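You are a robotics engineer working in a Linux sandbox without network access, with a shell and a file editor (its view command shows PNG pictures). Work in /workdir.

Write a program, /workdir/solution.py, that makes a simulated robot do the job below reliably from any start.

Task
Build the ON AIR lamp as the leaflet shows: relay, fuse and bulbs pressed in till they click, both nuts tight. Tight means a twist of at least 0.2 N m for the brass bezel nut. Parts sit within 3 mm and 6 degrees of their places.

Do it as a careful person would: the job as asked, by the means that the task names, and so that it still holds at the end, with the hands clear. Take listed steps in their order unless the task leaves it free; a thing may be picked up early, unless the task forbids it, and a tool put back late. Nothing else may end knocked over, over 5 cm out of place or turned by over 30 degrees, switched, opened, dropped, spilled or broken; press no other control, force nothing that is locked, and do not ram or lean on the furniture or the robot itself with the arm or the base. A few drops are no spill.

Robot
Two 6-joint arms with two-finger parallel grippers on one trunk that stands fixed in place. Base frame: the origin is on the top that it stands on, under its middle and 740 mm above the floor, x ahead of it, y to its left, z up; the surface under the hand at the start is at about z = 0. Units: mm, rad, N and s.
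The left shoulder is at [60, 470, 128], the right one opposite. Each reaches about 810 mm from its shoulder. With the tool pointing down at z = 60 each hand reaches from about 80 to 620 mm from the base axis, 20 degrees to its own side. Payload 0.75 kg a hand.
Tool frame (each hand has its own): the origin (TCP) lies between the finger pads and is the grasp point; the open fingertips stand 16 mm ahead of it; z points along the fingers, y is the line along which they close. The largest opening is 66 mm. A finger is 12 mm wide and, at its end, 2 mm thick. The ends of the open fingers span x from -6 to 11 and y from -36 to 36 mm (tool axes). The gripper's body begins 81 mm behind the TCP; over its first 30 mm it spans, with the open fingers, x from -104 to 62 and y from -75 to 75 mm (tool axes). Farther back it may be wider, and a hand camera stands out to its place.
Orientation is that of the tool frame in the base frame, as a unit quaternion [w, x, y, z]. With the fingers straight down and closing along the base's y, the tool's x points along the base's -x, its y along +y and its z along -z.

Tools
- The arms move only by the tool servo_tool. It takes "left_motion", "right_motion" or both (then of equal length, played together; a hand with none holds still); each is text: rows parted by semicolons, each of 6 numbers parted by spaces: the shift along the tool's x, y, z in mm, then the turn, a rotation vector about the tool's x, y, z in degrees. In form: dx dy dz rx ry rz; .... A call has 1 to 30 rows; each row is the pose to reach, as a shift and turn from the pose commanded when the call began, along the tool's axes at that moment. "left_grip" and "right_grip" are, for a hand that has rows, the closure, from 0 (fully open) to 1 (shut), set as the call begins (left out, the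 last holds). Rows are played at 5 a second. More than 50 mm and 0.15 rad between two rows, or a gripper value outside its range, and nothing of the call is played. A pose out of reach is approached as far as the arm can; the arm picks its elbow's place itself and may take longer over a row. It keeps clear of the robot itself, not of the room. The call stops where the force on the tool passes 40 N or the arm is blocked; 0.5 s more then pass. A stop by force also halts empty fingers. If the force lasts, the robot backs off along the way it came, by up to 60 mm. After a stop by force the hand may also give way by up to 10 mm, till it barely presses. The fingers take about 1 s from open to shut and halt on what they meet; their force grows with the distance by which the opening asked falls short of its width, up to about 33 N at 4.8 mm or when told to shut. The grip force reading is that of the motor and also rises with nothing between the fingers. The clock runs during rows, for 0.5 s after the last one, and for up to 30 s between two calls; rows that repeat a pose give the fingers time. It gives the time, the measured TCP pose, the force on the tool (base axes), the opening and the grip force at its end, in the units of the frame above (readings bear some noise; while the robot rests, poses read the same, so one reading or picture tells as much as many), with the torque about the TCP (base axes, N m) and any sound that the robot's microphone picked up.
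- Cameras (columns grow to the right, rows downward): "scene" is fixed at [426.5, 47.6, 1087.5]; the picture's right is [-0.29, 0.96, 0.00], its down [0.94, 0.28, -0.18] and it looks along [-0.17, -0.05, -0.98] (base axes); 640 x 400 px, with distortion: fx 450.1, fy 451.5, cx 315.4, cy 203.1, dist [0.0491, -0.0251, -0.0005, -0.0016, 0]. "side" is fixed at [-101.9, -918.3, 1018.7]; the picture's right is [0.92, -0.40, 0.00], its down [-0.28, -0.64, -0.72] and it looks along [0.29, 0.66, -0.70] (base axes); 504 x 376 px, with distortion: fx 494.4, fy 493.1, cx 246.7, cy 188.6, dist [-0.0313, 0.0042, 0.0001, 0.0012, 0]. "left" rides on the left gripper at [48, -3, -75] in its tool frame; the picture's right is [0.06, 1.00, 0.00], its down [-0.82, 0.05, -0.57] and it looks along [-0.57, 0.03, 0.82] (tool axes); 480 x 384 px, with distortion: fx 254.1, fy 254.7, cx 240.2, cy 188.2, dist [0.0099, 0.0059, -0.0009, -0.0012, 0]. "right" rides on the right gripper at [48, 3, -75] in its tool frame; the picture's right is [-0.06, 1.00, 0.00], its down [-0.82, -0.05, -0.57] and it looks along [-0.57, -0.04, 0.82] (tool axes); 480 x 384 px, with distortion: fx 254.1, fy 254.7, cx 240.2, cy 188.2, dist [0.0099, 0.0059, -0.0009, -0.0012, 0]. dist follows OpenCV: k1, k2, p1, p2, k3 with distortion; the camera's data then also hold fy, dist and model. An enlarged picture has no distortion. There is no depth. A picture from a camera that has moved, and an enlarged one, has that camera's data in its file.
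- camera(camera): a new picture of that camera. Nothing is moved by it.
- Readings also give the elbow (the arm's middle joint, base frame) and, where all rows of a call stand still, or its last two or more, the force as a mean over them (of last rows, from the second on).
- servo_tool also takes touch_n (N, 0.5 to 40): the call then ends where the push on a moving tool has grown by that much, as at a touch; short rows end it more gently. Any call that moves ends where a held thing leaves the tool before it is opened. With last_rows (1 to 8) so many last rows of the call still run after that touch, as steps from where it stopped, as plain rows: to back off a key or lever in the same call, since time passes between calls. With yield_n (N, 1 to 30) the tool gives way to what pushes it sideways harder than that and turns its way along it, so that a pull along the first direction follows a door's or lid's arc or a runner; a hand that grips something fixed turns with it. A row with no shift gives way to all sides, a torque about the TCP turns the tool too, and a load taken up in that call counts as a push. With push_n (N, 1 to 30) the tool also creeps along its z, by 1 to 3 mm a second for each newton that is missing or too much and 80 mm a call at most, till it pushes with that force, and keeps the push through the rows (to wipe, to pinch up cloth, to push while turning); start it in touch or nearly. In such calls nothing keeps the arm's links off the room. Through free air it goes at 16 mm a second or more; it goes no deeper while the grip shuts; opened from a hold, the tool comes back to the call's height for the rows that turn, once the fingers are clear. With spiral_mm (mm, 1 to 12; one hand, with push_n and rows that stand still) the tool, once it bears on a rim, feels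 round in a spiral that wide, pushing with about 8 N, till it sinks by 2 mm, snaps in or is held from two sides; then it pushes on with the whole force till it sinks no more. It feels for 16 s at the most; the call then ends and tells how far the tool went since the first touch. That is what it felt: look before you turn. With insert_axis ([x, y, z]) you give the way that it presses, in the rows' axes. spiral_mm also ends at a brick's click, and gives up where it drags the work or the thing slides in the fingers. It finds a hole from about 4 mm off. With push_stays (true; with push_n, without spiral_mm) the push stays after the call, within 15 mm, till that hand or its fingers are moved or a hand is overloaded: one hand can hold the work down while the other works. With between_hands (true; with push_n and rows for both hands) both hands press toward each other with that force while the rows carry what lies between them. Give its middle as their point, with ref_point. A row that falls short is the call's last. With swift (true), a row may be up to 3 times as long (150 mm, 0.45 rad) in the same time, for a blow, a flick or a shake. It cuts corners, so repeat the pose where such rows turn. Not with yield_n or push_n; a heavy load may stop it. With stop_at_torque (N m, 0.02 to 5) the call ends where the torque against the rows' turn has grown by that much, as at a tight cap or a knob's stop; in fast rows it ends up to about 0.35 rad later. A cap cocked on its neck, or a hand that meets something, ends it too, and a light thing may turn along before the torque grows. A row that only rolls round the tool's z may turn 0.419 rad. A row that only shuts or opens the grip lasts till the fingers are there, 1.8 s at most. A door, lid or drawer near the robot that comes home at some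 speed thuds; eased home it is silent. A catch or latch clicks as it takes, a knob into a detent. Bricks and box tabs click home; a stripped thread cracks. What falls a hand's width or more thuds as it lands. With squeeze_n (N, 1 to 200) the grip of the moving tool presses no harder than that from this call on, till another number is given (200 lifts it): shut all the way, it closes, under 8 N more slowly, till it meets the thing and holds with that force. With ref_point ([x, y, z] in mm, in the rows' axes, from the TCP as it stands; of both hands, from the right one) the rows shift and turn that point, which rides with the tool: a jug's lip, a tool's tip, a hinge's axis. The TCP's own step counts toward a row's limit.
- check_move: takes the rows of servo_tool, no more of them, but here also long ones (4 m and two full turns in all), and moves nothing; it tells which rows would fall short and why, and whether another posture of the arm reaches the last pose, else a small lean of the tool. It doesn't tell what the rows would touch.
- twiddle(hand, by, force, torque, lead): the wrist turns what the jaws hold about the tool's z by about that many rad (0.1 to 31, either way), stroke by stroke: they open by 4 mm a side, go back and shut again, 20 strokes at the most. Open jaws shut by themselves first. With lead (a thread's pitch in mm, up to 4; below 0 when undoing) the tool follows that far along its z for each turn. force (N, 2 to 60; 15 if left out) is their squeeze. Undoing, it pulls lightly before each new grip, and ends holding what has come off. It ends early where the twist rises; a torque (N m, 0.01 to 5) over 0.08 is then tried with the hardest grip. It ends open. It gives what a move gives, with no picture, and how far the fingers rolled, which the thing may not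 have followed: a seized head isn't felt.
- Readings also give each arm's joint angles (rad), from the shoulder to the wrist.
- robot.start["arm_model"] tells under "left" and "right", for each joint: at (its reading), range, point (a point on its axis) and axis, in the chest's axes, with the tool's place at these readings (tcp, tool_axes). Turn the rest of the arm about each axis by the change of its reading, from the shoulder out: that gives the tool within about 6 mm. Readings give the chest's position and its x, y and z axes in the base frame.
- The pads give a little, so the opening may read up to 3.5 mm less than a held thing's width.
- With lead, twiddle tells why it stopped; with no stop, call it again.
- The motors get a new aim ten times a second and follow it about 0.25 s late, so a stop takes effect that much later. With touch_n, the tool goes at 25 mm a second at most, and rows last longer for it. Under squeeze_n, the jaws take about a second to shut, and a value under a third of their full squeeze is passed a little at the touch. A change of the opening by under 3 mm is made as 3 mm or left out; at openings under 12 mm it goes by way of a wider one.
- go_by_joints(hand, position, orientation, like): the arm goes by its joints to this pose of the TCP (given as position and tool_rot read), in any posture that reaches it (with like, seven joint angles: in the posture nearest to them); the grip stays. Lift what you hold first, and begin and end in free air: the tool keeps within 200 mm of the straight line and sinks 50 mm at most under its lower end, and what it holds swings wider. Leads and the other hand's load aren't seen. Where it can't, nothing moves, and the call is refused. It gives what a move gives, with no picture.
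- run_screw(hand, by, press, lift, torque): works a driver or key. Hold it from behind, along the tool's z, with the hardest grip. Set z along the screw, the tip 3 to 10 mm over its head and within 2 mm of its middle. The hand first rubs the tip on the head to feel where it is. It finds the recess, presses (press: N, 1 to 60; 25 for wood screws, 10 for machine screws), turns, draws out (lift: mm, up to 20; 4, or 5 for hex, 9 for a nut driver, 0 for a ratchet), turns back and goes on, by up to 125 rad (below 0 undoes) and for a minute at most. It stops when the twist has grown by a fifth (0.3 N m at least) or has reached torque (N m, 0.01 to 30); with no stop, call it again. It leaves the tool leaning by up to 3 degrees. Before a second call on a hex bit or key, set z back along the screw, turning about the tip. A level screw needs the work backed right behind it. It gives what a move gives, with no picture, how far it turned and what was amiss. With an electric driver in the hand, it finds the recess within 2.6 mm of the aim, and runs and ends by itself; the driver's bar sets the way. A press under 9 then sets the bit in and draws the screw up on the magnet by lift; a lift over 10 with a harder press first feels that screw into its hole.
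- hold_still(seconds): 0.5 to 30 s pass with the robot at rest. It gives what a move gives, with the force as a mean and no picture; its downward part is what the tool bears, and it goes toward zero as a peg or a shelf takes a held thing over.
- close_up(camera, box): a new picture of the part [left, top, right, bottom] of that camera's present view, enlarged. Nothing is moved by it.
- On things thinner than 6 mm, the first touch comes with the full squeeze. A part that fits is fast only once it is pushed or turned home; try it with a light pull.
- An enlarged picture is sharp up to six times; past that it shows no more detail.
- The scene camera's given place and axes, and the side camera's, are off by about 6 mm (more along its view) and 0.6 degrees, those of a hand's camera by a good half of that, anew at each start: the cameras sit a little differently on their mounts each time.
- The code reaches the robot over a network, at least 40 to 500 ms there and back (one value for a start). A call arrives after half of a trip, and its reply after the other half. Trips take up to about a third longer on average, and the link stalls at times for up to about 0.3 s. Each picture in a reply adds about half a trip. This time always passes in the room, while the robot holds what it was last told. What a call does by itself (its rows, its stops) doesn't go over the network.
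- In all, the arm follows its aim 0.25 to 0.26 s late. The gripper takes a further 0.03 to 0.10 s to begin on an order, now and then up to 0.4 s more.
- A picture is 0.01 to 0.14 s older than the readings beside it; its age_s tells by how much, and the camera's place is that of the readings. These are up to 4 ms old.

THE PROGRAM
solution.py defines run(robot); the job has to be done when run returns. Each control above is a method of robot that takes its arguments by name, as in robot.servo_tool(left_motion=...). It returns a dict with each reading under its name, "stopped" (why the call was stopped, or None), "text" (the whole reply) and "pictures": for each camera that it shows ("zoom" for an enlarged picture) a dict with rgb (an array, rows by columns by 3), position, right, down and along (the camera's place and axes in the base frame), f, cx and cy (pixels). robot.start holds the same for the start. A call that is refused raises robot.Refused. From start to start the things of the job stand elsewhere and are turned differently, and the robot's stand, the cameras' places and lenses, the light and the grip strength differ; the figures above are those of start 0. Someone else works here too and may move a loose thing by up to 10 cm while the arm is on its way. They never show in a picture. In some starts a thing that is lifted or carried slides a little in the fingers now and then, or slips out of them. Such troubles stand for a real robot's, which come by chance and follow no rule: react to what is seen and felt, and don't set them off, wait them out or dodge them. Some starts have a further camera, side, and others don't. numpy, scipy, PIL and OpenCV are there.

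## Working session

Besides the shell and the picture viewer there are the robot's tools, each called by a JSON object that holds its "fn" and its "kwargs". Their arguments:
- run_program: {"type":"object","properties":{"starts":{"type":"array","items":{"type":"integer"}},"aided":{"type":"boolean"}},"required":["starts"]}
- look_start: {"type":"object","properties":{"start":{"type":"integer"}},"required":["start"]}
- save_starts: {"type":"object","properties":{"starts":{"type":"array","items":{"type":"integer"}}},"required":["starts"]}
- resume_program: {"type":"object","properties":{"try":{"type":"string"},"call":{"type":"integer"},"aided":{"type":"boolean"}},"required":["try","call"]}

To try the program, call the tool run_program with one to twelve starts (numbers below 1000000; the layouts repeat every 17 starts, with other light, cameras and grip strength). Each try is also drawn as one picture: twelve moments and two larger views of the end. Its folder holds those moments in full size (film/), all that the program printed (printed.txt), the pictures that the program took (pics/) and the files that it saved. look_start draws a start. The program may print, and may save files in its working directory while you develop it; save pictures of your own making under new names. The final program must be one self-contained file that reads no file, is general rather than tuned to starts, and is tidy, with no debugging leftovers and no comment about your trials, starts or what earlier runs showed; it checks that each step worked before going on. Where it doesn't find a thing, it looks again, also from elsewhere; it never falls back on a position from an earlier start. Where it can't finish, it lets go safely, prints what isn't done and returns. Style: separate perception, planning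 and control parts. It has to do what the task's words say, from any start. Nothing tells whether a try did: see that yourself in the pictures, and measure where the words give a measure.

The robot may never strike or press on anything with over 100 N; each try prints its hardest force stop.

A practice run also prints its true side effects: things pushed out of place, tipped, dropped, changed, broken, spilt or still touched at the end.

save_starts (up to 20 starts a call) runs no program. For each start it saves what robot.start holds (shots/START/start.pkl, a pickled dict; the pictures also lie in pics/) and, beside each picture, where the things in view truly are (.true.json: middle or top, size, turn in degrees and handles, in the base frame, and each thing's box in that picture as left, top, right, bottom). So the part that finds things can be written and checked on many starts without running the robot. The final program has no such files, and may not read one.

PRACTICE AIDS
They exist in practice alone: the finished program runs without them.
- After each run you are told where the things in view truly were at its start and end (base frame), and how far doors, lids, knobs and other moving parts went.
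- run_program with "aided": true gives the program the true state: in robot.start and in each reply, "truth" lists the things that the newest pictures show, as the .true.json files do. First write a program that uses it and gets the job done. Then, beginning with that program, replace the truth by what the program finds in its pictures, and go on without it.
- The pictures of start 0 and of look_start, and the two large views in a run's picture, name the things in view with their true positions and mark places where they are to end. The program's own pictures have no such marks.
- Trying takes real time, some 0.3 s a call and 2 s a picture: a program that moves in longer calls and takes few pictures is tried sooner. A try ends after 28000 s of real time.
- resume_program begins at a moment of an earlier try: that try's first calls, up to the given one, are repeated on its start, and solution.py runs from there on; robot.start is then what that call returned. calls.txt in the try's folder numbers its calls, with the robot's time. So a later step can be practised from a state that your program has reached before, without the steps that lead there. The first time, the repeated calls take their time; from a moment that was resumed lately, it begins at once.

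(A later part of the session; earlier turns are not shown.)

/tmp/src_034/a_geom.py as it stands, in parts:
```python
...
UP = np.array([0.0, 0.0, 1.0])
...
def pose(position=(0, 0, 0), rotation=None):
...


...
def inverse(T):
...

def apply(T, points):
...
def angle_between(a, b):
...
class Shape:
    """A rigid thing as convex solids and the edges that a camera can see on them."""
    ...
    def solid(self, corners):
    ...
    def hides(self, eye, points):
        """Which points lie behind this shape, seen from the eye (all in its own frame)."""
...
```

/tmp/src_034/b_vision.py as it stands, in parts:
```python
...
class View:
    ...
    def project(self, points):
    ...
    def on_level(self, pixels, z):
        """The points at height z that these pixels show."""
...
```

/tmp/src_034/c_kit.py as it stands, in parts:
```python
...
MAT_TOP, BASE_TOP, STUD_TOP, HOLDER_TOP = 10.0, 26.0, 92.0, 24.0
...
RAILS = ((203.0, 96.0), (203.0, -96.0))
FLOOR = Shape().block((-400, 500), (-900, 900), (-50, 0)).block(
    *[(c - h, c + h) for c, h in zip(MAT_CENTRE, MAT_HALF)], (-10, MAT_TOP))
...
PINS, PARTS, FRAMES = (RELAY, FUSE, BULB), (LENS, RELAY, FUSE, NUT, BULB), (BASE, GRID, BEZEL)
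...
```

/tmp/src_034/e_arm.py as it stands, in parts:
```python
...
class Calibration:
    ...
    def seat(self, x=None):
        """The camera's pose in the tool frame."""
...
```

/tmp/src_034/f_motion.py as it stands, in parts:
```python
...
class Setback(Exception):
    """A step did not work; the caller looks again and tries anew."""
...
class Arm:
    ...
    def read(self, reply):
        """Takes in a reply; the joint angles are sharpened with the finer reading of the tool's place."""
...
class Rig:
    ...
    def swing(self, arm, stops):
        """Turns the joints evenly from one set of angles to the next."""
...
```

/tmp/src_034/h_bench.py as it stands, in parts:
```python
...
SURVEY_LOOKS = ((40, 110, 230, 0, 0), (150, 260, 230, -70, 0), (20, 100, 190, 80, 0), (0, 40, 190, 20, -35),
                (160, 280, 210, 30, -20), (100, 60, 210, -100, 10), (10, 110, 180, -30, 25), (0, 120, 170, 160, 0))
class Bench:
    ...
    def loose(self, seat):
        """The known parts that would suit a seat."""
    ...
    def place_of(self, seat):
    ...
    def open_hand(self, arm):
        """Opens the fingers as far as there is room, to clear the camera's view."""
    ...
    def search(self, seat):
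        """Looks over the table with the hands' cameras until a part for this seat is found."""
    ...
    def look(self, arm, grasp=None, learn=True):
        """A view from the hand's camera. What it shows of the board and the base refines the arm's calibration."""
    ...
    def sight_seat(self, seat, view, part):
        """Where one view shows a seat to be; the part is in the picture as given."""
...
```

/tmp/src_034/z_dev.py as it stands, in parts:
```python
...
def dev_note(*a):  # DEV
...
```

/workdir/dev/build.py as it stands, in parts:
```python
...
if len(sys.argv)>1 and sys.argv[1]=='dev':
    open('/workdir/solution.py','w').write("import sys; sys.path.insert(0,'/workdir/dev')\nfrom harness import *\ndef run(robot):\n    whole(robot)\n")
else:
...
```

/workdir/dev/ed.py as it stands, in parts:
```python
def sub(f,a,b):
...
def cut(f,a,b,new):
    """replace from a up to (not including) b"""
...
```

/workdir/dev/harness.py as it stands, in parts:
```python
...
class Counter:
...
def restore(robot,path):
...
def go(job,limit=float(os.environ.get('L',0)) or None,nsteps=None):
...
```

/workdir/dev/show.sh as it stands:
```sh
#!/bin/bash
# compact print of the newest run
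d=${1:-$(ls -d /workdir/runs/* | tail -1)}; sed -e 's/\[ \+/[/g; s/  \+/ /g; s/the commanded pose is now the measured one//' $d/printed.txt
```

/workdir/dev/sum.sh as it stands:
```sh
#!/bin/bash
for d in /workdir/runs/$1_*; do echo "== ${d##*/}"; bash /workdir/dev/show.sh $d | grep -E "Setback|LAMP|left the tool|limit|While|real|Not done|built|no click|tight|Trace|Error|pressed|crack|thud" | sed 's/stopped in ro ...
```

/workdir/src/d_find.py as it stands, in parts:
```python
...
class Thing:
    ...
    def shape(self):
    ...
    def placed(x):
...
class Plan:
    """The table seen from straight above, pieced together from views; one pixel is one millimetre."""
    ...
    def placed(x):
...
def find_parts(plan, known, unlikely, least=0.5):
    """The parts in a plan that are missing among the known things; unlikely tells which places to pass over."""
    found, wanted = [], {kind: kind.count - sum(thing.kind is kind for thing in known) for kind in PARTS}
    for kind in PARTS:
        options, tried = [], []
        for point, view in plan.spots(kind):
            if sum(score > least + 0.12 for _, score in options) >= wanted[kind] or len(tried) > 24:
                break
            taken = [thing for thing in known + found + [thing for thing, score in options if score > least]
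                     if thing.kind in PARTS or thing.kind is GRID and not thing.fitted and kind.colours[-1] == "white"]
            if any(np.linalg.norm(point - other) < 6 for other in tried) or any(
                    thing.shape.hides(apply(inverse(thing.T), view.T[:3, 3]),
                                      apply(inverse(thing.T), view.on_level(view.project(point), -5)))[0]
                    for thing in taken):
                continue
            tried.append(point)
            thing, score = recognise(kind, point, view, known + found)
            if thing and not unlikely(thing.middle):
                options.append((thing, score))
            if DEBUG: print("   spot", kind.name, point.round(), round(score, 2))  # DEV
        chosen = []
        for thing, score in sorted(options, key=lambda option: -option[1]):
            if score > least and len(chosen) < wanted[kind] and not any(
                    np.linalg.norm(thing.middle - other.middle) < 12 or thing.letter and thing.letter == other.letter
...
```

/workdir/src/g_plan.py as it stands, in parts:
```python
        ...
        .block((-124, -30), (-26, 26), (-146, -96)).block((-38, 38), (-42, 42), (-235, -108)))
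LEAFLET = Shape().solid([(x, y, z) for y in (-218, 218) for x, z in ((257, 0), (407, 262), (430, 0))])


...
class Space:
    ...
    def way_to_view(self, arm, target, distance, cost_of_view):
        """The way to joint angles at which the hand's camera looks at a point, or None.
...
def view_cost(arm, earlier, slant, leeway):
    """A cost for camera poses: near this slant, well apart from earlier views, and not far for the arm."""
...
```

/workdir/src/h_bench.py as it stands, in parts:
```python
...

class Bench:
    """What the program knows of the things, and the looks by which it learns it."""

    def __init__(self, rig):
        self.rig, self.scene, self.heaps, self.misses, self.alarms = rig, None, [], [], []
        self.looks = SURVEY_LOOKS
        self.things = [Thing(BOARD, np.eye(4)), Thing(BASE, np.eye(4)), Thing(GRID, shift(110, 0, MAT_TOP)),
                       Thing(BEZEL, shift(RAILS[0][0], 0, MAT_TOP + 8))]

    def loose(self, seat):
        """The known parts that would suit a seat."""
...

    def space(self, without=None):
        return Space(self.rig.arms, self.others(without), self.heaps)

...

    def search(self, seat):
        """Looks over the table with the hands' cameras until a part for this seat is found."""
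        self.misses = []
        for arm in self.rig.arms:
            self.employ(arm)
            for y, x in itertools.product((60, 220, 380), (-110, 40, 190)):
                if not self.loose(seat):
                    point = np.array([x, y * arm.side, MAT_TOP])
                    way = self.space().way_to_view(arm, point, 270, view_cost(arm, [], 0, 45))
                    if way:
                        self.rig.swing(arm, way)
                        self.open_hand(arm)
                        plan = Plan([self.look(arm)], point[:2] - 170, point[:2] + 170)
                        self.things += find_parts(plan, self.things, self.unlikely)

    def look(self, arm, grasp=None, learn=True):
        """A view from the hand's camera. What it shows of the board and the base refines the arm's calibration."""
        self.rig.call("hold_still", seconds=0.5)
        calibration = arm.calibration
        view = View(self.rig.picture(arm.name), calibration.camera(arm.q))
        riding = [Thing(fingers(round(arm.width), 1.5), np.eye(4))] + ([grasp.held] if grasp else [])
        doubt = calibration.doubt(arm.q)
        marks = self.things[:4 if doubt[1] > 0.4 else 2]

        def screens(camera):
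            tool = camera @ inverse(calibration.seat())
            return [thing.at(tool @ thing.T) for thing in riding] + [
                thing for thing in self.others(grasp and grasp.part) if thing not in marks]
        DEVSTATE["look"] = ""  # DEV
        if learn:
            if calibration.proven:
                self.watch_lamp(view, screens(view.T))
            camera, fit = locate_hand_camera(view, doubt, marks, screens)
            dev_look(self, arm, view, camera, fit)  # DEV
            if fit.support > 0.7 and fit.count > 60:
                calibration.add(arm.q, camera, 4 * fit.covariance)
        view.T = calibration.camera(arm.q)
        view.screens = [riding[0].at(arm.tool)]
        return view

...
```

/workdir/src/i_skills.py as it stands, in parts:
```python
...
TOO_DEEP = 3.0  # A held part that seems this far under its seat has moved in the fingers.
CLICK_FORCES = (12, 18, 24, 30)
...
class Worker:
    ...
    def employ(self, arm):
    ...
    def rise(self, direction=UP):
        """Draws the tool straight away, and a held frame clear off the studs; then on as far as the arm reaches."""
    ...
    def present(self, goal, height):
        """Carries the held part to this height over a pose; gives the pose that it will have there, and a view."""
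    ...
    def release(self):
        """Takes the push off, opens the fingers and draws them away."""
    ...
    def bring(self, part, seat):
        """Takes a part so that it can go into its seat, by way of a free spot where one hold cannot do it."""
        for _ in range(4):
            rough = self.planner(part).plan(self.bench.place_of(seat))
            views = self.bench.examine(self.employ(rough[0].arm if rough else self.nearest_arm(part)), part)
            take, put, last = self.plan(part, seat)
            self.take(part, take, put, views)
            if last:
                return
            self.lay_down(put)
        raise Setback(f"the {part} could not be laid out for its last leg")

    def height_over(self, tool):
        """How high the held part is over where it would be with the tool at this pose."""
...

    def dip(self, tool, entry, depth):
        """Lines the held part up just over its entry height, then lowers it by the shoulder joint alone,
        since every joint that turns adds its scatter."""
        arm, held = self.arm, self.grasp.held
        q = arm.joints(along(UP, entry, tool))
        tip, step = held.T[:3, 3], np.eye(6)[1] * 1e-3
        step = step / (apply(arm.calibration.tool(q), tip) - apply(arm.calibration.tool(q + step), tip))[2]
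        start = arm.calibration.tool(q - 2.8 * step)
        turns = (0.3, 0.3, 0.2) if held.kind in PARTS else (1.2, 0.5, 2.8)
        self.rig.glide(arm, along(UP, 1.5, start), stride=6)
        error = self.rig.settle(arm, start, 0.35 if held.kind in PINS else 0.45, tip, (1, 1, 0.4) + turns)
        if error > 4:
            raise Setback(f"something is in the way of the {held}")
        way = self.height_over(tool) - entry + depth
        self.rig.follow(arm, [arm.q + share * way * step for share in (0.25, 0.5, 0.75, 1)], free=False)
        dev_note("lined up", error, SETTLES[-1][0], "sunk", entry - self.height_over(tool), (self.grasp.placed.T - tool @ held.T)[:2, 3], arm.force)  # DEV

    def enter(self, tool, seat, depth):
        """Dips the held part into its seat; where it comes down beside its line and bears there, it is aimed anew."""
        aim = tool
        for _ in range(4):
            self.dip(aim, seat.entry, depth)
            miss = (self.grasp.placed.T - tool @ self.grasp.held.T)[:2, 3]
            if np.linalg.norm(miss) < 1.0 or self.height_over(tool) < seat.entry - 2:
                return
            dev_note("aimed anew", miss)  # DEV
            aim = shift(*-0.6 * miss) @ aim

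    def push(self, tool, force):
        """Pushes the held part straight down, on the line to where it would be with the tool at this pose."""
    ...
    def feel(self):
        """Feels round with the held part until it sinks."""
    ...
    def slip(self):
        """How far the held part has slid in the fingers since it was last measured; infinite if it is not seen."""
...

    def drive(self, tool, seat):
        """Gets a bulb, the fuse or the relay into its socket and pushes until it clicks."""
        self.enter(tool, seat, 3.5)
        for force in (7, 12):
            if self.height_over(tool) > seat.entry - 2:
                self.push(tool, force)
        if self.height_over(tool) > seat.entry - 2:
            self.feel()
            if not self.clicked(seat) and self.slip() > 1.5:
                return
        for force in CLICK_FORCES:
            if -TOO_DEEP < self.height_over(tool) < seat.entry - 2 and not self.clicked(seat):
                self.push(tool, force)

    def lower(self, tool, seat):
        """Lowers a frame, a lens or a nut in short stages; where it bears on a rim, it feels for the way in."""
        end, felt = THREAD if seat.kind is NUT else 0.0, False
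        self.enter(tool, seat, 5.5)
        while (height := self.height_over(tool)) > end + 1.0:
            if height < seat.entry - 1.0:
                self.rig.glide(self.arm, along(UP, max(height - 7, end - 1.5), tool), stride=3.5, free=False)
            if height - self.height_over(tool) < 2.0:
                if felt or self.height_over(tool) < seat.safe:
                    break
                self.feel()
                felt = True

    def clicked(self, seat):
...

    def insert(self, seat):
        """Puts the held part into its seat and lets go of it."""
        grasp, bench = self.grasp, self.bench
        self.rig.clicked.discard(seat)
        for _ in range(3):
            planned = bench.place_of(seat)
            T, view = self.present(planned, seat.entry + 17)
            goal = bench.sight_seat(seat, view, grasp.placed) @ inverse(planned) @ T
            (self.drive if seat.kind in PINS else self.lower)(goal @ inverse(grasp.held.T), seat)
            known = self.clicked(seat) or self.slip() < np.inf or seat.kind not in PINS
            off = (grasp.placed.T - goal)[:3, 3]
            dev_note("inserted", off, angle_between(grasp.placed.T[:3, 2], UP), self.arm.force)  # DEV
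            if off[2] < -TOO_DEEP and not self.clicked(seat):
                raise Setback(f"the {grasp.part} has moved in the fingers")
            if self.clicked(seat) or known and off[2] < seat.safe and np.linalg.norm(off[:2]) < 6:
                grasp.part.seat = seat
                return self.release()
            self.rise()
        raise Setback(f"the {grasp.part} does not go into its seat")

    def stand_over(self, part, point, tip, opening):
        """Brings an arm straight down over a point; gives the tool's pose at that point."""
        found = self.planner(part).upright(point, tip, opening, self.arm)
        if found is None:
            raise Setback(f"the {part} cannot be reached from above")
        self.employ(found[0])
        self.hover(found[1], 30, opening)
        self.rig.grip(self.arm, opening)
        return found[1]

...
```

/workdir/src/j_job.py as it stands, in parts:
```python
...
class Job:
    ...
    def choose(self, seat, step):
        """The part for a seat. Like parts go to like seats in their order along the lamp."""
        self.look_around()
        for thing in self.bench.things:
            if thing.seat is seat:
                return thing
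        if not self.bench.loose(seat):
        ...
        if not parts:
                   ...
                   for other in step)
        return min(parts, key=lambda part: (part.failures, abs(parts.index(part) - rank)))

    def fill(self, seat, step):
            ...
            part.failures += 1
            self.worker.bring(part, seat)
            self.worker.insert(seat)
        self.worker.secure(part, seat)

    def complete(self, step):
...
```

```bash
cd /workdir; cp -r src /tmp/src_040; grep -n "def hides" -A16 src/a_geom.py; cat > /tmp/e4.py <<'E'
import sys; sys.path.insert(0,'/workdir/dev')
from ed import *
L='''LEAFLET = Shape().solid([(x, y, z) for y in (-218, 218) for x, z in ((257, 0), (407, 262), (430, 0))])
'''
sub('g_plan.py',L,'')
sub('c_kit.py','''FLOOR = Shape()''',L+'''FLOOR = Shape()''')
sub('d_find.py','''            if any(np.linalg.norm(point - other) < 6 for other in tried) or any(
                    thing.shape.hides(apply(inverse(thing.T), view.T[:3, 3]),
                                      apply(inverse(thing.T), view.on_level(view.project(point), -5)))[0]
                    for thing in taken):
                continue
''','''            eye, end = view.T[:3, 3], view.on_level(view.project(point), -5)
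            if any(np.linalg.norm(point - other) < 6 for other in tried) or LEAFLET.hides(eye, end)[0] or any(
                    thing.shape.hides(apply(inverse(thing.T), eye), apply(inverse(thing.T), end))[0] for thing in taken):
                continue
''')
cut('h_bench.py','    def search(self, seat):','    def look(self, arm','''    def search(self, seat):
        """Looks over the table with the hands' cameras, on from where the last search ended, for a seat's part."""
        for _ in SEARCH_SPOTS:
            point = np.array([*next(self.spots), MAT_TOP])
            arm = self.rig.arms[0 if point[1] > 0 else 1]
            self.employ(arm)
            way = self.space().way_to_view(arm, point, 270, view_cost(arm, [], 0, 45))
            if way:
                self.rig.swing(arm, way)
                self.open_hand(arm)
                plan = Plan([self.look(arm)], point[:2] - 170, point[:2] + 170)
                self.things += find_parts(plan, self.things, self.unlikely)
            if self.loose(seat):
                return
        self.misses = []

''')
sub('h_bench.py','''

class Bench:''','''
SEARCH_SPOTS = [(x, side * y) for side in (1, -1) for y in (380, 220, 60) for x in (190, 40, -110)]


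class Bench:''')
sub('h_bench.py','self.looks = SURVEY_LOOKS\n','self.looks, self.spots = SURVEY_LOOKS, itertools.cycle(SEARCH_SPOTS)\n')
sub('h_bench.py','''    def space(self, without=None):''','''    def stands_in(self, part, seat, slack=0.0):
        """Whether a bulb, the fuse or the relay stands in this socket, be it home or not."""
        off = (part.T - self.place_of(seat))[:3, 3]
        return seat.kind in PINS and angle_between(part.T[:3, 2], UP) < 10 + 2 * slack \\
            and np.linalg.norm(off[:2]) < 2.5 + slack and off[2] < seat.entry - 1 + slack

    def space(self, without=None):''')
sub('j_job.py','''        return min(parts, key=lambda part: (part.failures, abs(parts.index(part) - rank)))
''','''        return min(parts, key=lambda part: (not self.bench.stands_in(part, seat, 6), part.failures,
                                            abs(parts.index(part) - rank)))
''')
sub('j_job.py','''            self.worker.bring(part, seat)
            self.worker.insert(seat)
''','''            self.worker.bring(part, seat)
        if not part.seat:
            self.worker.insert(seat)
''')
sub('i_skills.py','''        """Takes a part so that it can go into its seat, by way of a free spot where one hold cannot do it."""
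''','''        """Takes a part so that it can go into its seat, by way of a free spot where one hold cannot do it.

        One that stands in its socket already is left there, since a pull on it would lift the lamp.
        """
''')
sub('i_skills.py','''            take, put, last = self.plan(part, seat)
''','''            if self.bench.stands_in(part, seat):
                part.seat = seat
                return
            take, put, last = self.plan(part, seat)
''')
cut('i_skills.py','    def drive(self, tool, seat):','    def lower(self','''    def drive(self, tool, seat):
        """Gets a bulb, the fuse or the relay into its socket and pushes until it clicks.

        Tells whether the socket was felt to catch it.
        """
        self.enter(tool, seat, 3.5)
        for force in (7, 12):
            if self.height_over(tool) > seat.entry - 2:
                self.push(tool, force)
        if self.height_over(tool) > seat.entry - 2:
            self.feel()
            if not self.clicked(seat) and self.slip() > 1.5:
                return False
        caught = False
        for force in CLICK_FORCES:
            if -TOO_DEEP < self.height_over(tool) < seat.entry - 2 and not self.clicked(seat):
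                self.push(tool, force)
                caught |= 0 < self.height_over(tool) < seat.entry - 2 and np.linalg.norm(self.beside(tool)) < 1.5
        return caught

''')
sub('i_skills.py','''    def dip(self, tool, entry, depth):''','''    def beside(self, tool):
        """How far the held part is to the side of where it would be with the tool at this pose."""
        return (self.grasp.placed.T - tool @ self.grasp.held.T)[:2, 3]

    def dip(self, tool, entry, depth):''')
sub('i_skills.py','''            miss = (self.grasp.placed.T - tool @ self.grasp.held.T)[:2, 3]
''','''            miss = self.beside(tool)
''')
cut('i_skills.py','    def insert(self, seat):','    def stand_over(','''    def stays(self, seat, goal, caught):
        """Whether the held part is so far in its seat, which is at this pose, that it may be let go."""
        if self.clicked(seat):
            return True
        unseen = self.slip() == np.inf
        off = (self.grasp.placed.T - goal)[:3, 3]
        if off[2] < -TOO_DEEP or unseen and seat.kind in PINS:
            if not caught:
                raise Setback(f"the {self.grasp.part} has moved in the fingers")
            return True
        return off[2] < (seat.entry - 1.5 if caught else seat.safe) and np.linalg.norm(off[:2]) < 6

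    def insert(self, seat):
        """Puts the held part into its seat and lets go of it."""
        grasp, bench = self.grasp, self.bench
        self.rig.clicked.discard(seat)
        for _ in range(3):
            planned = bench.place_of(seat)
            T, view = self.present(planned, seat.entry + 17)
            goal = bench.sight_seat(seat, view, grasp.placed) @ inverse(planned) @ T
            tool, caught = goal @ inverse(grasp.held.T), False
            if seat.kind in PINS:
                caught = self.drive(tool, seat)
            else:
                self.lower(tool, seat)
            dev_note("inserted", (grasp.placed.T - goal)[:3, 3], angle_between(grasp.placed.T[:3, 2], UP), self.arm.force, caught)  # DEV
            if self.stays(seat, goal, caught):
                grasp.part.seat = seat
                return self.release()
            self.rise()
        raise Setback(f"the {grasp.part} does not go into its seat")

''')
E
python /tmp/e4.py; python dev/build.py dev; sed -n 12,22p src/h_bench.py; ls runs/040_start1058/*.pkl | head -8; grep -n "" runs/040_start1058/calls.txt | sed -n '192,203p' | cut -c1-120
```

```text
179:    def hides(self, eye, points):
180-        """Which points lie behind this shape, seen from the eye (all in its own frame)."""
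181-        hidden = np.zeros(len(points), bool)
182-        rays = points - eye
183-        end = 1 - 0.4 / np.maximum(np.linalg.norm(rays, axis=1), 1e-6)
184-        for planes in self.planes:
185-            start = planes[:, :3] @ eye + planes[:, 3] + 0.03
186-            slope = rays @ planes[:, :3].T
187-            slope[np.abs(slope) < 1e-9] = 1e-9
188-            t = -start / slope
189-            enter = np.where(slope < 0, t, 0).max(1)
190-            hidden |= enter < np.minimum(np.where(slope > 0, t, 1).min(1), end)
191-        return hidden
192-
193-    def clearance(self, points):
194-        """Lower bound of each point's distance from this shape; negative inside."""
195-        return np.min([(points @ p[:, :3].T + p[:, 3]).max(1) for p in self.planes], axis=0)
SEARCH_SPOTS = [(x, side * y) for side in (1, -1) for y in (380, 220, 60) for x in (190, 40, -110)]


class Bench:
    """What the program knows of the things, and the looks by which it learns it."""

    def __init__(self, rig):
        self.rig, self.scene, self.heaps, self.misses, self.alarms = rig, None, [], [], []
        self.looks, self.spots = SURVEY_LOOKS, itertools.cycle(SEARCH_SPOTS)
        self.things = [Thing(BOARD, np.eye(4)), Thing(BASE, np.eye(4)), Thing(GRID, shift(110, 0, MAT_TOP)),
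                       Thing(BEZEL, shift(RAILS[0][0], 0, MAT_TOP + 8))]
runs/040_start1058/ck0071.pkl
runs/040_start1058/ck0140.pkl
runs/040_start1058/ck0201.pkl
runs/040_start1058/ck0256.pkl
runs/040_start1058/ck0299.pkl
runs/040_start1058/ck0343.pkl
runs/040_start1058/ck0386.pkl
runs/040_start1058/ck0452.pkl
192:192 361.1 s servo_tool
193:193 362.7 s servo_tool
194:194 364.3 s servo_tool
195:195 365.4 s hold_still
196:196 365.5 s camera
197:197 367.0 s hold_still
198:198 369.0 s servo_tool
199:199 369.9 s go_by_joints
200:200 371.3 s servo_tool
201:201 373.1 s servo_tool
202:202 379.9 s servo_tool
203:203 383.6 s servo_tool
```

```bash
cd /workdir; cat > solution.py <<'E'
import sys; sys.path.insert(0,'/workdir/dev')
from harness import *
def run(robot):
    go(restore(robot,'040_start1058/ck0201.pkl'),nsteps=1)
E
```

```text
(no output)
```

{"fn": "resume_program", "kwargs": {"try": "040_start1058", "call": 201, "aided": true}}

```text
start 1058: the program ran to its end; ended at 443 s after 40 calls; force stops 0; side effects: none; picture: runs/041_start1058/film.png
truly, at the start (base frame, mm): white reflector grid middle [370.0, 35.0, 32.0], turned -90.0 degrees; red letter lens middle [170.0, -351.0, 17.0], turned 115.0 degrees; red letter lens middle [285.0, -207.0, 21.0], turned -153.0 degrees; red letter lens middle [265.0, 297.0, 21.0], turned 158.0 degrees; red letter lens middle [330.0, 477.0, 11.0], turned 65.0 degrees; red letter lens middle [165.0, 224.0, 16.0], turned 170.0 degrees; black lamp bezel middle [463.0, 35.0, 22.0], turned -90.0 degrees; blue tally relay middle [424.0, 263.0, 19.0], turned -129.0 degrees; orange fuse carrier middle [428.0, -194.0, 17.0], turned 167.0 degrees; push-in bulb middle [363.0, 370.0, 19.0], turned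 19.0 degrees; push-in bulb middle [502.0, 443.0, 14.0], turned 77.0 degrees; push-in bulb middle [402.0, 314.0, 19.0], turned -63.0 degrees; push-in bulb middle [495.0, -249.0, 19.0], turned -169.0 degrees; push-in bulb middle [416.0, -300.0, 19.0], turned -120.0 degrees; brass bezel nut middle [382.0, -341.0, 17.0], turned -72.0 degrees; brass bezel nut middle [493.0, -297.0, 17.0], turned -37.0 degrees
truly, at the end (base frame, mm): white reflector grid middle [370.0, 35.0, 32.0], turned -90.0 degrees; red letter lens middle [169.0, -351.0, 17.0], turned 115.0 degrees; red letter lens middle [285.0, -207.0, 21.0], turned -153.0 degrees; red letter lens middle [265.0, 297.0, 21.0], turned 158.0 degrees; red letter lens middle [330.0, 477.0, 11.0], turned 65.0 degrees; red letter lens middle [165.0, 224.0, 16.0], turned 171.0 degrees; black lamp bezel middle [463.0, 35.0, 22.0], turned -90.0 degrees; blue tally relay middle [269.0, 53.0, 35.0], turned 91.0 degrees; orange fuse carrier middle [243.0, 53.0, 32.0], turned -145.0 degrees; push-in bulb middle [362.0, 373.0, 19.0], turned 106.0 degrees; push-in bulb middle [501.0, 444.0, 14.0], turned 105.0 degrees; push-in bulb middle [400.0, 312.0, 19.0], turned -135.0 degrees; push-in bulb middle [493.0, -247.0, 19.0], turned 130.0 degrees; push-in bulb middle [413.0, -299.0, 19.0], turned 169.0 degrees; brass bezel nut middle [382.0, -341.0, 17.0], turned -72.0 degrees; brass bezel nut middle [493.0, -297.0, 17.0], turned -37.0 degrees
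```

```bash
cd /workdir; bash dev/show.sh runs/041_start1058 | cut -c1-200 | head -30; cat > solution.py <<'E'
import sys; sys.path.insert(0,'/workdir/dev')
from harness import *
def run(robot):
    go(restore(robot,'040_start1079/ck0396.pkl'))
E
```

```text
 frame base 0.9 [-1.92 -5.74 -0.18 -0.1 -0.67 1.06]
 LAMP MOVED [-1.92 -5.74 0. 0. 0. 1.06]
 frame grid 1.0 [-0.09 -0.05 0.21 -0.05 0.01 -0.01]
 frame bezel 0.99 [0.24 0.2 -0.66 0.09 -0.06 0.04]
 survey: gr[110,,,0] be[204,,,1] I[,70,441] N[,,25,-242] A[,,5,262] O[,-91,-386] R[-96,189] nu[,122,-376] nu[,233,-332] bu[243,412] fu[-17,,17] bu[,155,-326] bu[134,283] bu[,241,-281] bu[,94,336]
ck 215 SEAT fuse [-14. 24.] t=384
 #1 examine fuse score 0.72 moved [1.3 1.3 -5.4] [-1.4 0.8 -0. ] cal 0.5/0.10(0.92,448)
 seat [-0.14 -0.08] 0.99 306
 #2 inspect fuse score 0.63 moved [-0.1 0.1 4. ] [-0.1 -0.2 0. ] cal 0.6/0.18(0.98,292)
 height 4.06 silent
 pressed 12 [-1.05 0.13 -1.83] [0. -1.7 13.7]
 pressed 18 [-1.52 0.5 -3.07] [1.9 -3.5 18.6]
 [426 servo_tool] heard: snap 
 pressed 24 [-1.1 0.31 -4.08] [-1.2 -2. 24.6]
 seat [-0.11 0.02] 0.98 320
 #3 inspect fuse score 0.64 moved [0. 0.1 0.4] [0.1 -0.3 0. ] cal 0.4/0.20(0.94,303)
 height 0.39 
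The lamp is built.
real 73 cpu 10
 
```

{"fn": "resume_program", "kwargs": {"try": "040_start1079", "call": 396, "aided": true}}

```text
start 1079: the program ran to its end; ended at 2201 s after 773 calls; force stops 0; side effects: none; picture: runs/042_start1079/film.png
truly, at the start (base frame, mm): white reflector grid middle [362.0, 44.0, 32.0], turned -90.0 degrees; red letter lens middle [169.0, -288.0, 17.0], turned -23.0 degrees; red letter lens middle [283.0, -371.0, 19.0], turned 160.0 degrees; red letter lens middle [221.0, 305.0, 21.0], turned 2.0 degrees; red letter lens middle [306.0, 288.0, 21.0], turned 17.0 degrees; red letter lens middle [245.0, 375.0, 21.0], turned -90.0 degrees; black lamp bezel middle [463.0, 35.0, 22.0], turned -90.0 degrees; blue tally relay middle [511.0, 395.0, 17.0], turned 74.0 degrees; orange fuse carrier middle [461.0, -196.0, 17.0], turned -121.0 degrees; push-in bulb middle [346.0, 460.0, 8.0], turned 61.0 degrees; push-in bulb middle [375.0, 402.0, 19.0], turned -116.0 degrees; push-in bulb middle [448.0, 472.0, 9.0], turned 113.0 degrees; push-in bulb middle [451.0, -251.0, 30.0], turned 101.0 degrees; push-in bulb middle [340.0, -153.0, 19.0], turned 173.0 degrees; brass bezel nut middle [389.0, -177.0, 17.0], turned -18.0 degrees; brass bezel nut middle [404.0, -239.0, 17.0], turned -9.0 degrees
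truly, at the end (base frame, mm): white reflector grid middle [258.0, 35.0, 48.0], turned -90.0 degrees; red letter lens middle [258.0, 155.0, 71.0], turned 90.0 degrees; red letter lens middle [258.0, 108.0, 71.0], turned 90.0 degrees; red letter lens middle [258.0, 12.0, 71.0], turned -90.0 degrees; red letter lens middle [258.0, -37.0, 71.0], turned 90.0 degrees; red letter lens middle [257.0, -84.0, 71.0], turned -90.0 degrees; black lamp bezel middle [257.0, 35.0, 73.0], turned -90.0 degrees; orange fuse carrier middle [244.0, 59.0, 33.0], turned -124.0 degrees; push-in bulb middle [258.0, 107.0, 37.0], turned 14.0 degrees; push-in bulb middle [257.0, 11.0, 37.0], turned 136.0 degrees; push-in bulb middle [258.0, 155.0, 37.0], turned 86.0 degrees; push-in bulb middle [257.0, -37.0, 37.0], turned -150.0 degrees; brass bezel nut middle [258.0, 193.0, 83.0], turned -22.0 degrees; brass bezel nut middle [257.0, -123.0, 83.0], turned -20.0 degrees; teal t-shirt middle [319.0, -534.0, 36.0], its own corners (two of the hem, then the upper outer ends) [[395.0, -537.0, 1.0], [312.0, -563.0, 2.0], [292.0, -445.0, 10.0], [374.0, -600.0, 1.0]], the middle of its top edge [236.0, -476.0, 2.0], 17% lying open
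```

```bash
cd /workdir; bash dev/show.sh runs/040_start1079 | sed -n '/SEAT fuse/,/SEAT bulb/p' | cut -c1-200; bash dev/sum.sh 042; bash dev/show.sh runs/042_start1079 | head -20 | cut -c1-200; cat > /tmp/snaps.py <<'E'
import re,glob,collections,numpy as np
out=collections.defaultdict(list)
for d in sorted(glob.glob('/workdir/runs/03[2-9]_start*')+glob.glob('/workdir/runs/04*_start*')):
    L=re.sub(r'\[ +','[',open(d+'/printed.txt').read()).split('\n'); kind=None; last=None; snap=False
    for i,l in enumerate(L):
        m=re.search(r'SEAT (\w+)',l)
        if m: kind=m[1]; snap=False; last=None
        if 'snap' in l: snap=True
        m=re.search(r'push (\d+) \[(.*?)\]',l)
        if m: last=(int(m[1]),float(m[2].split()[2]))
        m=re.search(r'height ([-\d.]+)',l)
        if m and kind in('bulb','fuse','relay') and last: out[kind].append((float(m[1]),last[1],last[0],snap,d[-14:]))
for k,v in out.items():
    h=np.array([x[0] for x in v]); z=np.array([x[1] for x in v])
    print(k,len(v),'height',np.percentile(h,[0,10,50,90,100]).round(2),'tool',np.percentile(z,[0,10,50,90,100]).round(2),collections.Counter(x[2] for x in v))
    print('  ',[x for x in v if x[0]>1.2 or x[1]>1.0 or not x[3]])
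E
python /tmp/snaps.py
```

```text
ck 142 SEAT fuse [-14. 24.] t=299
 #10 examine fuse score 0.85 moved [-0.1 -0.6 0.5] [-0.4 -0.6 0.1] cal 0.5/0.21(1.00,166)
 plan fuse: right lean 180A w28.8 gap 7 G[2. 14.4 10.5] cost 0.0+2.5+0.0 stopover [56. -270. 17.]
 #11 hover fuse score 0.84 moved [0.1 0.1 0.1] [0.1 0.2 -0.1] cal 0.4/0.06(1.00,158)
 grasp off [-0.04 -0.24 -0.03] closed 27.8 28.8
 #12 in hand fuse score 0.94 moved [0.4 -0.1 0.2] [-0. 0. -0.] cal 0.3/0.05(0.99,97)
 #13 in hand fuse score 1.00 moved [0.1 0. 0.1] [0. -0. -0.] cal 0.6/0.08(0.81,98)
 #14 examine fuse score 0.89 moved [-0.1 -0.6 0.3] [-0. -1.4 0.1] cal 0.5/0.07(0.98,166)
 plan fuse: right lean 55B w14.1 gap 7 G[18.4 0. 25. ] cost 0.1+1.0+0.9 
 #15 hover fuse score 0.79 moved [-0.2 0. 0.1] [-0. 0.1 0.1] cal 0.6/0.14(0.97,218)
 grasp off [0.07 -0.65 -0.14] closed 12.5 14.1
 #16 in hand fuse score 0.84 moved [-0.1 -0. -0.1] [0. 0.1 -0. ] cal 0.2/0.08(0.97,97)
 #17 in hand fuse score 0.75 moved [-0.1 0. -0.1] [-0. 0.2 0. ] cal 1.0/0.20(0.99,351)
 seat [-0.11 0.28] 0.97 463
 lined up 0.47 12 sunk 0.18 [-0.21 -0.49] [0.5 -0.5 3.8]
 push 7 [-0.17 -0.72 7.17] [2.3 3.7 5. ]
 push 12 [-0.49 -1.19 4.77] [3.2 4.8 8.5]
 push 12 [-0.33 -1.18 3.63] [1.5 0.7 13.3]
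 [428 servo_tool] heard: snap 
 push 18 [-0.19 -0.85 0.69] [3.3 7. 14.8]
 inserted [-0.19 -0.85 0.69] 0.73 [3.3 7. 14.8]
 seat [-0.21 0.07] 0.96 375
 #18 inspect fuse score 0.54 moved [0.1 -0.1 0.2] [0.1 -0.1 0. ] cal 0.4/0.08(0.93,374)
 seat [-0.13 0.01] 0.97 419
 #19 inspect fuse score 0.64 moved [-0.1 -0.2 0.8] [-0.1 -0. 0. ] cal 0.5/0.09(0.99,337)
 height 0.85 
ck 223 SEAT bulb [0. -24.] t=447
== 042_start1079
 [930 ]  6 (left hand): the held thing left the tool;  
S: the arm was stopped:  6 (left hand): the held thing left the tool; .
 [988 ]  6 (left hand): the held thing left the tool;  
S: the arm was stopped:  6 (left hand): the held thing left the tool; .
S: the fingers missed the lens O.
 tight [0. 0.22 0.28 0.28 0.4 ] [0.33 0.34 0.35 0.44]
 tight [0. 0.34] [0.32]
The lamp is built.
real 1641 cpu 97
ck 396 frame base 0.9 [0.47 -1.48 1.2 -0.09 0.03 0.01]
 frame grid 0.98 [-0. -0.18 0.07 0.01 -0. 0. ]
 frame bezel 0.97 [-0.05 -0.03 -0.06 0.02 0. 0. ]
 survey: gr[102,,10] be[203,,,1] N[,,23,-408] O[,-93,-322] R[-14,339] A[-37,266] I[,48,247] nu[,144,-274] nu[,129,-212]
SEAT bulb [0. -120.] t=819
 #1 examine bulb score 0.87 moved [0.4 -0.4 0.6] [-1.7 -0.7 -0.5] cal 0.5/0.11(0.99,165)
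 plan bulb: left lean 55B w18.1 gap 7 G[23.7 0. 24.2] cost 0.3+1.0+1.3 
 #2 hover bulb score 0.89 moved [0.1 0. -0.1] [0.1 0. -0.3] cal 0.5/0.17(1.00,156)
 grasp off [0.13 0.09 -0.32] closed 16.5 18.1
 #3 in hand bulb score 0.97 moved [-0. 0.1 -0.1] [-0. 0.3 0.1] cal 0.2/0.07(1.00,30)
 #4 in hand bulb score 0.76 moved [0. 0.1 -0.1] [-0.1 0. 0.1] cal 1.1/0.09(0.98,252)
 seat [-0.72 -0.38] 0.91 333
 lined up 0.44 8 sunk 0.26 [0.33 -0.45] [-0.2 8.9 1.7]
 push 7 [0.81 0.45 1.1 ] [1.6 -9.3 2.9]
 push 12 [0.91 0.48 0.6 ] [0.3 -2.5 12.9]
 push 18 [1.24 0.1 0.69] [0. -5.1 19.5]
 [890 servo_tool] heard: snap 
 push 24 [1.41 0.35 -0.47] [0.5 7.4 24.1]
 inserted [1.41 0.35 -0.47] 0.31 [0.5 7.4 24.1] True
 seat [-0.53 -0.33] 0.99 342
relay 37 height [0.03 0.13 0.34 0.7  0.79] tool [-1.9  -0.59  0.02  0.86  1.3 ] Counter({24: 37})
   [(0.4, 1.11, 24, True, 'uns/032_start0'), (0.34, 1.12, 24, True, '/040_start1016'), (0.26, 1.3, 24, True, 'ns/040_start70')]
fuse 36 height [-0.17  0.    0.32  1.01  1.89] tool [-0.9  -0.42 -0.12  0.72  6.79] Counter({18: 23, 24: 10, 12: 2, 30: 1})
   [(0.4, 1.96, 12, True, 'ns/032_start15'), (1.89, 0.76, 18, True, 'ns/033_start36'), (0.47, 6.79, 12, True, 'ns/033_start47'), (1.3, 0.9, 24, True, 'ns/034_start57')]
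bulb 174 height [0.08 0.29 0.58 0.95 1.65] tool [-4.3  -0.4   0.11  0.56  8.98] Counter({18: 145, 24: 23, 12: 5, 30: 1})
   [(1.65, 1.42, 30, False, 'ns/032_start12'), (0.28, 1.45, 18, True, 'ns/032_start16'), (0.36, 1.34, 18, True, 'ns/033_start36'), (0.24, 1.04, 18, True, 'ns/034_start55'), (1.22, 0.38, 18, True, 'ns/034_start60'), (1.3, 8.98, 12, False, 'ns/034_start62'), (0.72, 8.98, 12, True, 'ns/034_start62'), (1.42, -0.27, 18, True, 'ns/034_start65')]
```

```bash
cd /workdir; bash dev/show.sh runs/042_start1079 | sed -n '/SEAT grid/,/SEAT lens A/p' | cut -c1-200;  bash dev/show.sh runs/042_start1079 | grep -B7 -A14 "missed the lens" | cut -c1-200; grep -l "left the tool" runs/03*/printed.txt runs/04*/printed.txt | while read f; do echo $f $(sed -e 's/\[ \+/[/g' $f | grep -E "SEAT|plan |servo_tool\].*left the tool" | grep -B1 "left the tool" | grep -oE "plan [a-zA-Z ]+: [a-z]+ lean [0-9AB]+" | tr '\n' ';'); done
```

```text
ck 453 SEAT grid [0. 0.] t=902
 #6 examine grid score 0.99 moved [0.3 -0.6 0.3] [-0.1 -0.2 -0. ] cal 0.1/0.12(0.92,303)
 plan grid: left lean 12B w58 gap 7 G[8.2 0. 29.3] cost 0.0+0.3+0.0 
 #7 hover grid score 0.99 moved [-0.1 -0.2 0.2] [-0. 0. -0.] cal 0.3/0.08(0.97,280)
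 grasp off [-0.12 0.16 0.16] closed 57.7 58
 [930 servo_tool] stopped in row 6 (left hand): the held thing left the tool;  
 resume True [-0.01 -0.02 0.01]
Setback: the arm was stopped: stopped in row 6 (left hand): the held thing left the tool; .
ck 472 frame base 0.88 [0.41 -1.37 1.09 -0.08 0.03 0.01]
 frame grid 0.98 [1.21 0.05 -0.21 0.1 0.19 0.15]
 frame bezel 0.96 [-0.02 0.05 -0.04 0. 0.01 -0. ]
 survey: gr[103,,,9] be[203,,,1] N[,,23,-408] O[,-93,-322] R[-14,339] A[-37,266] I[,48,247] nu[,144,-274] nu[,129,-212]
SEAT grid [0. 0.] t=944
 #8 examine grid score 0.99 moved [0.4 -0.6 0.3] [0. -0.4 -0. ] cal 0.2/0.11(0.97,145)
 plan grid: left lean 25B w58 gap 7 G[14.7 0. 27.2] cost 0.0+0.3+0.0 
 #9 hover grid score 0.99 moved [-0.3 0.1 0.2] [0. 0.3 -0. ] cal 0.3/0.12(0.94,251)
 grasp off [-0.29 0.16 0.27] closed 57.7 58
 [988 servo_tool] stopped in row 6 (left hand): the held thing left the tool;  
 resume True [0.08 0.01 0.01]
Setback: the arm was stopped: stopped in row 6 (left hand): the held thing left the tool; .
ck 505 frame base 0.89 [0.42 -1.4 1.12 -0.08 0.04 0.01]
 frame grid 0.98 [-1.85 1.65 -0.21 -0.02 0.35 -0.07]
 frame bezel 0.96 [-0. 0.03 -0.03 0. -0.01 -0. ]
 survey: gr[102,,10] be[203,,,1] N[,,23,-408] O[,-93,-322] R[-14,339] A[-37,266] I[,48,247] nu[,144,-274] nu[,129,-212]
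SEAT grid [0. 0.] t=1001
 #10 examine grid score 0.99 moved [0.1 -0.6 0.1] [-0. 0. 0.] cal 0.4/0.04(0.95,205)
 plan grid: right lean 25B w58 gap 7 G[14.7 0. 27.2] cost 0.2+0.3+0.0 
 #11 hover grid score 0.99 moved [0. -0. 0.] [0. -0. -0.] cal 0.2/0.10(0.89,236)
 grasp off [0.73 0.34 1.84] closed 57.7 58
 #12 in hand grid score 0.99 moved [0.1 -0. -0.2] [0.1 0.1 -0.1] cal 0.1/0.04(0.96,55)
 #13 in hand grid score 0.98 moved [0. -0. -0.] [-0. 0. 0.] cal 0.0/0.00(0.00,7)
 seat [0. 0.] 0.0 0
 lined up 0.33 7 sunk 6.98 [-0.16 -1.03] [-3.8 -6.1 -1.3]
 inserted [0.46 0.41 -0.19] 0.05 [2.5 4.2 4.5] False
 #14 in hand grid score 0.99 moved [-0. 0. 0.] [-0. -0.1 0. ] 
 seat [-0.02 0.02] 1.0 152
 #15 inspect grid score 0.98 moved [0.6 0.5 -0.2] [0.1 -0. 0.1] cal 0.1/0.04(0.97,200)
 height 0.03 
ck 567 SEAT lens A [0. -24.] t=1081
 #33 inspect lens I score 0.98 moved [0.1 -0.1 -0.3] [-0.2 0.5 0.2] cal 0.9/0.05(0.97,265)
 height -0.02 
ck 704 SEAT lens O [0. 120.] t=1342
 #34 examine lens O score 0.93 moved [0.5 -0.5 0.6] [0. 1.5 0.6] cal 0.1/0.03(1.00,45)
 plan lens O: right lean 25B w41.6 gap 7 G[8.8 0. 28. ] cost 0.1+0.9+0.3 stopover [-125. -30. 0.]
 #35 hover lens O score 0.84 moved [-0.3 0. 0.3] [-0.4 -1.2 0. ] cal 0.1/0.11(1.00,30)
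 grasp off [0.99 0.71 0.43] closed 47.8 41.6
Setback: the fingers missed the lens O.
ck 729 frame grid 0.9 [-0.79 1.41 -1.57 0.12 0.26 -0.12]
 frame bezel 0.97 [0.04 0.06 0. -0. 0. 0. ]
 survey: be[203,,,1] O[,-93,-323] R[-14,339] nu[,144,-274] nu[,129,-212]
SEAT lens O [0. 120.] t=1408
 #36 examine lens O score 0.93 moved [0.6 1.4 -0.2] [-0.2 -0.5 1.5] cal 0.0/0.01(1.00,44)
 plan lens O: right lean 0B w41.6 gap 7 G[2. 0. 28.] cost 0.1+0.8+0.4 stopover [-125. -30. 0.]
 #37 hover lens O score 0.92 moved [-0.1 0.2 0.2] [0. 0. 0.1] cal 0.6/0.04(1.00,33)
 grasp off [1.01 0.31 0.43] closed 40.9 41.6
 #38 in hand lens O score 0.93 moved [0.1 -0. -0.9] [-0.1 1.1 -0. ] cal 0.7/0.06(1.00,27)
 #39 in hand lens O score 0.61 moved [-0.1 0.1 4.6] [0.7 -0.7 0.5] cal 0.5/0.09(1.00,110)
 #40 examine lens O score 0.95 moved [0.7 0.4 -1.3] [-1.3 -0.3 -179.8] cal 0.9/0.08(0.77,62)
 plan lens O: left lean 25B w41.6 gap 7 G[8.8 0. 28. ] cost 0.2+0.9+0.0 
 #41 hover lens O score 0.91 moved [-0.1 -0.1 0.2] [-0.6 -0.1 -0.1] cal 0.5/0.11(1.00,173)
 grasp off [0.3 -0.31 -0.11] closed 40.9 41.6
runs/030_start10/printed.txt plan nut: right lean 0B;
runs/030_start11/printed.txt plan grid: left lean 12B;plan nut: right lean 35B;
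runs/030_start3/printed.txt plan nut: right lean 0B;
runs/030_start7/printed.txt plan nut: right lean 35B;plan nut: right lean 0B;
runs/033_start34/printed.txt plan nut: right lean 35B;
runs/033_start50/printed.txt plan nut: right lean 35B;plan nut: right lean 0B;plan nut: right lean 0B;
runs/034_start65/printed.txt plan nut: right lean 0B;
runs/040_start70/printed.txt plan bezel: right lean 25B;
runs/042_start1079/printed.txt plan grid: left lean 12B;plan grid: left lean 25B;
```

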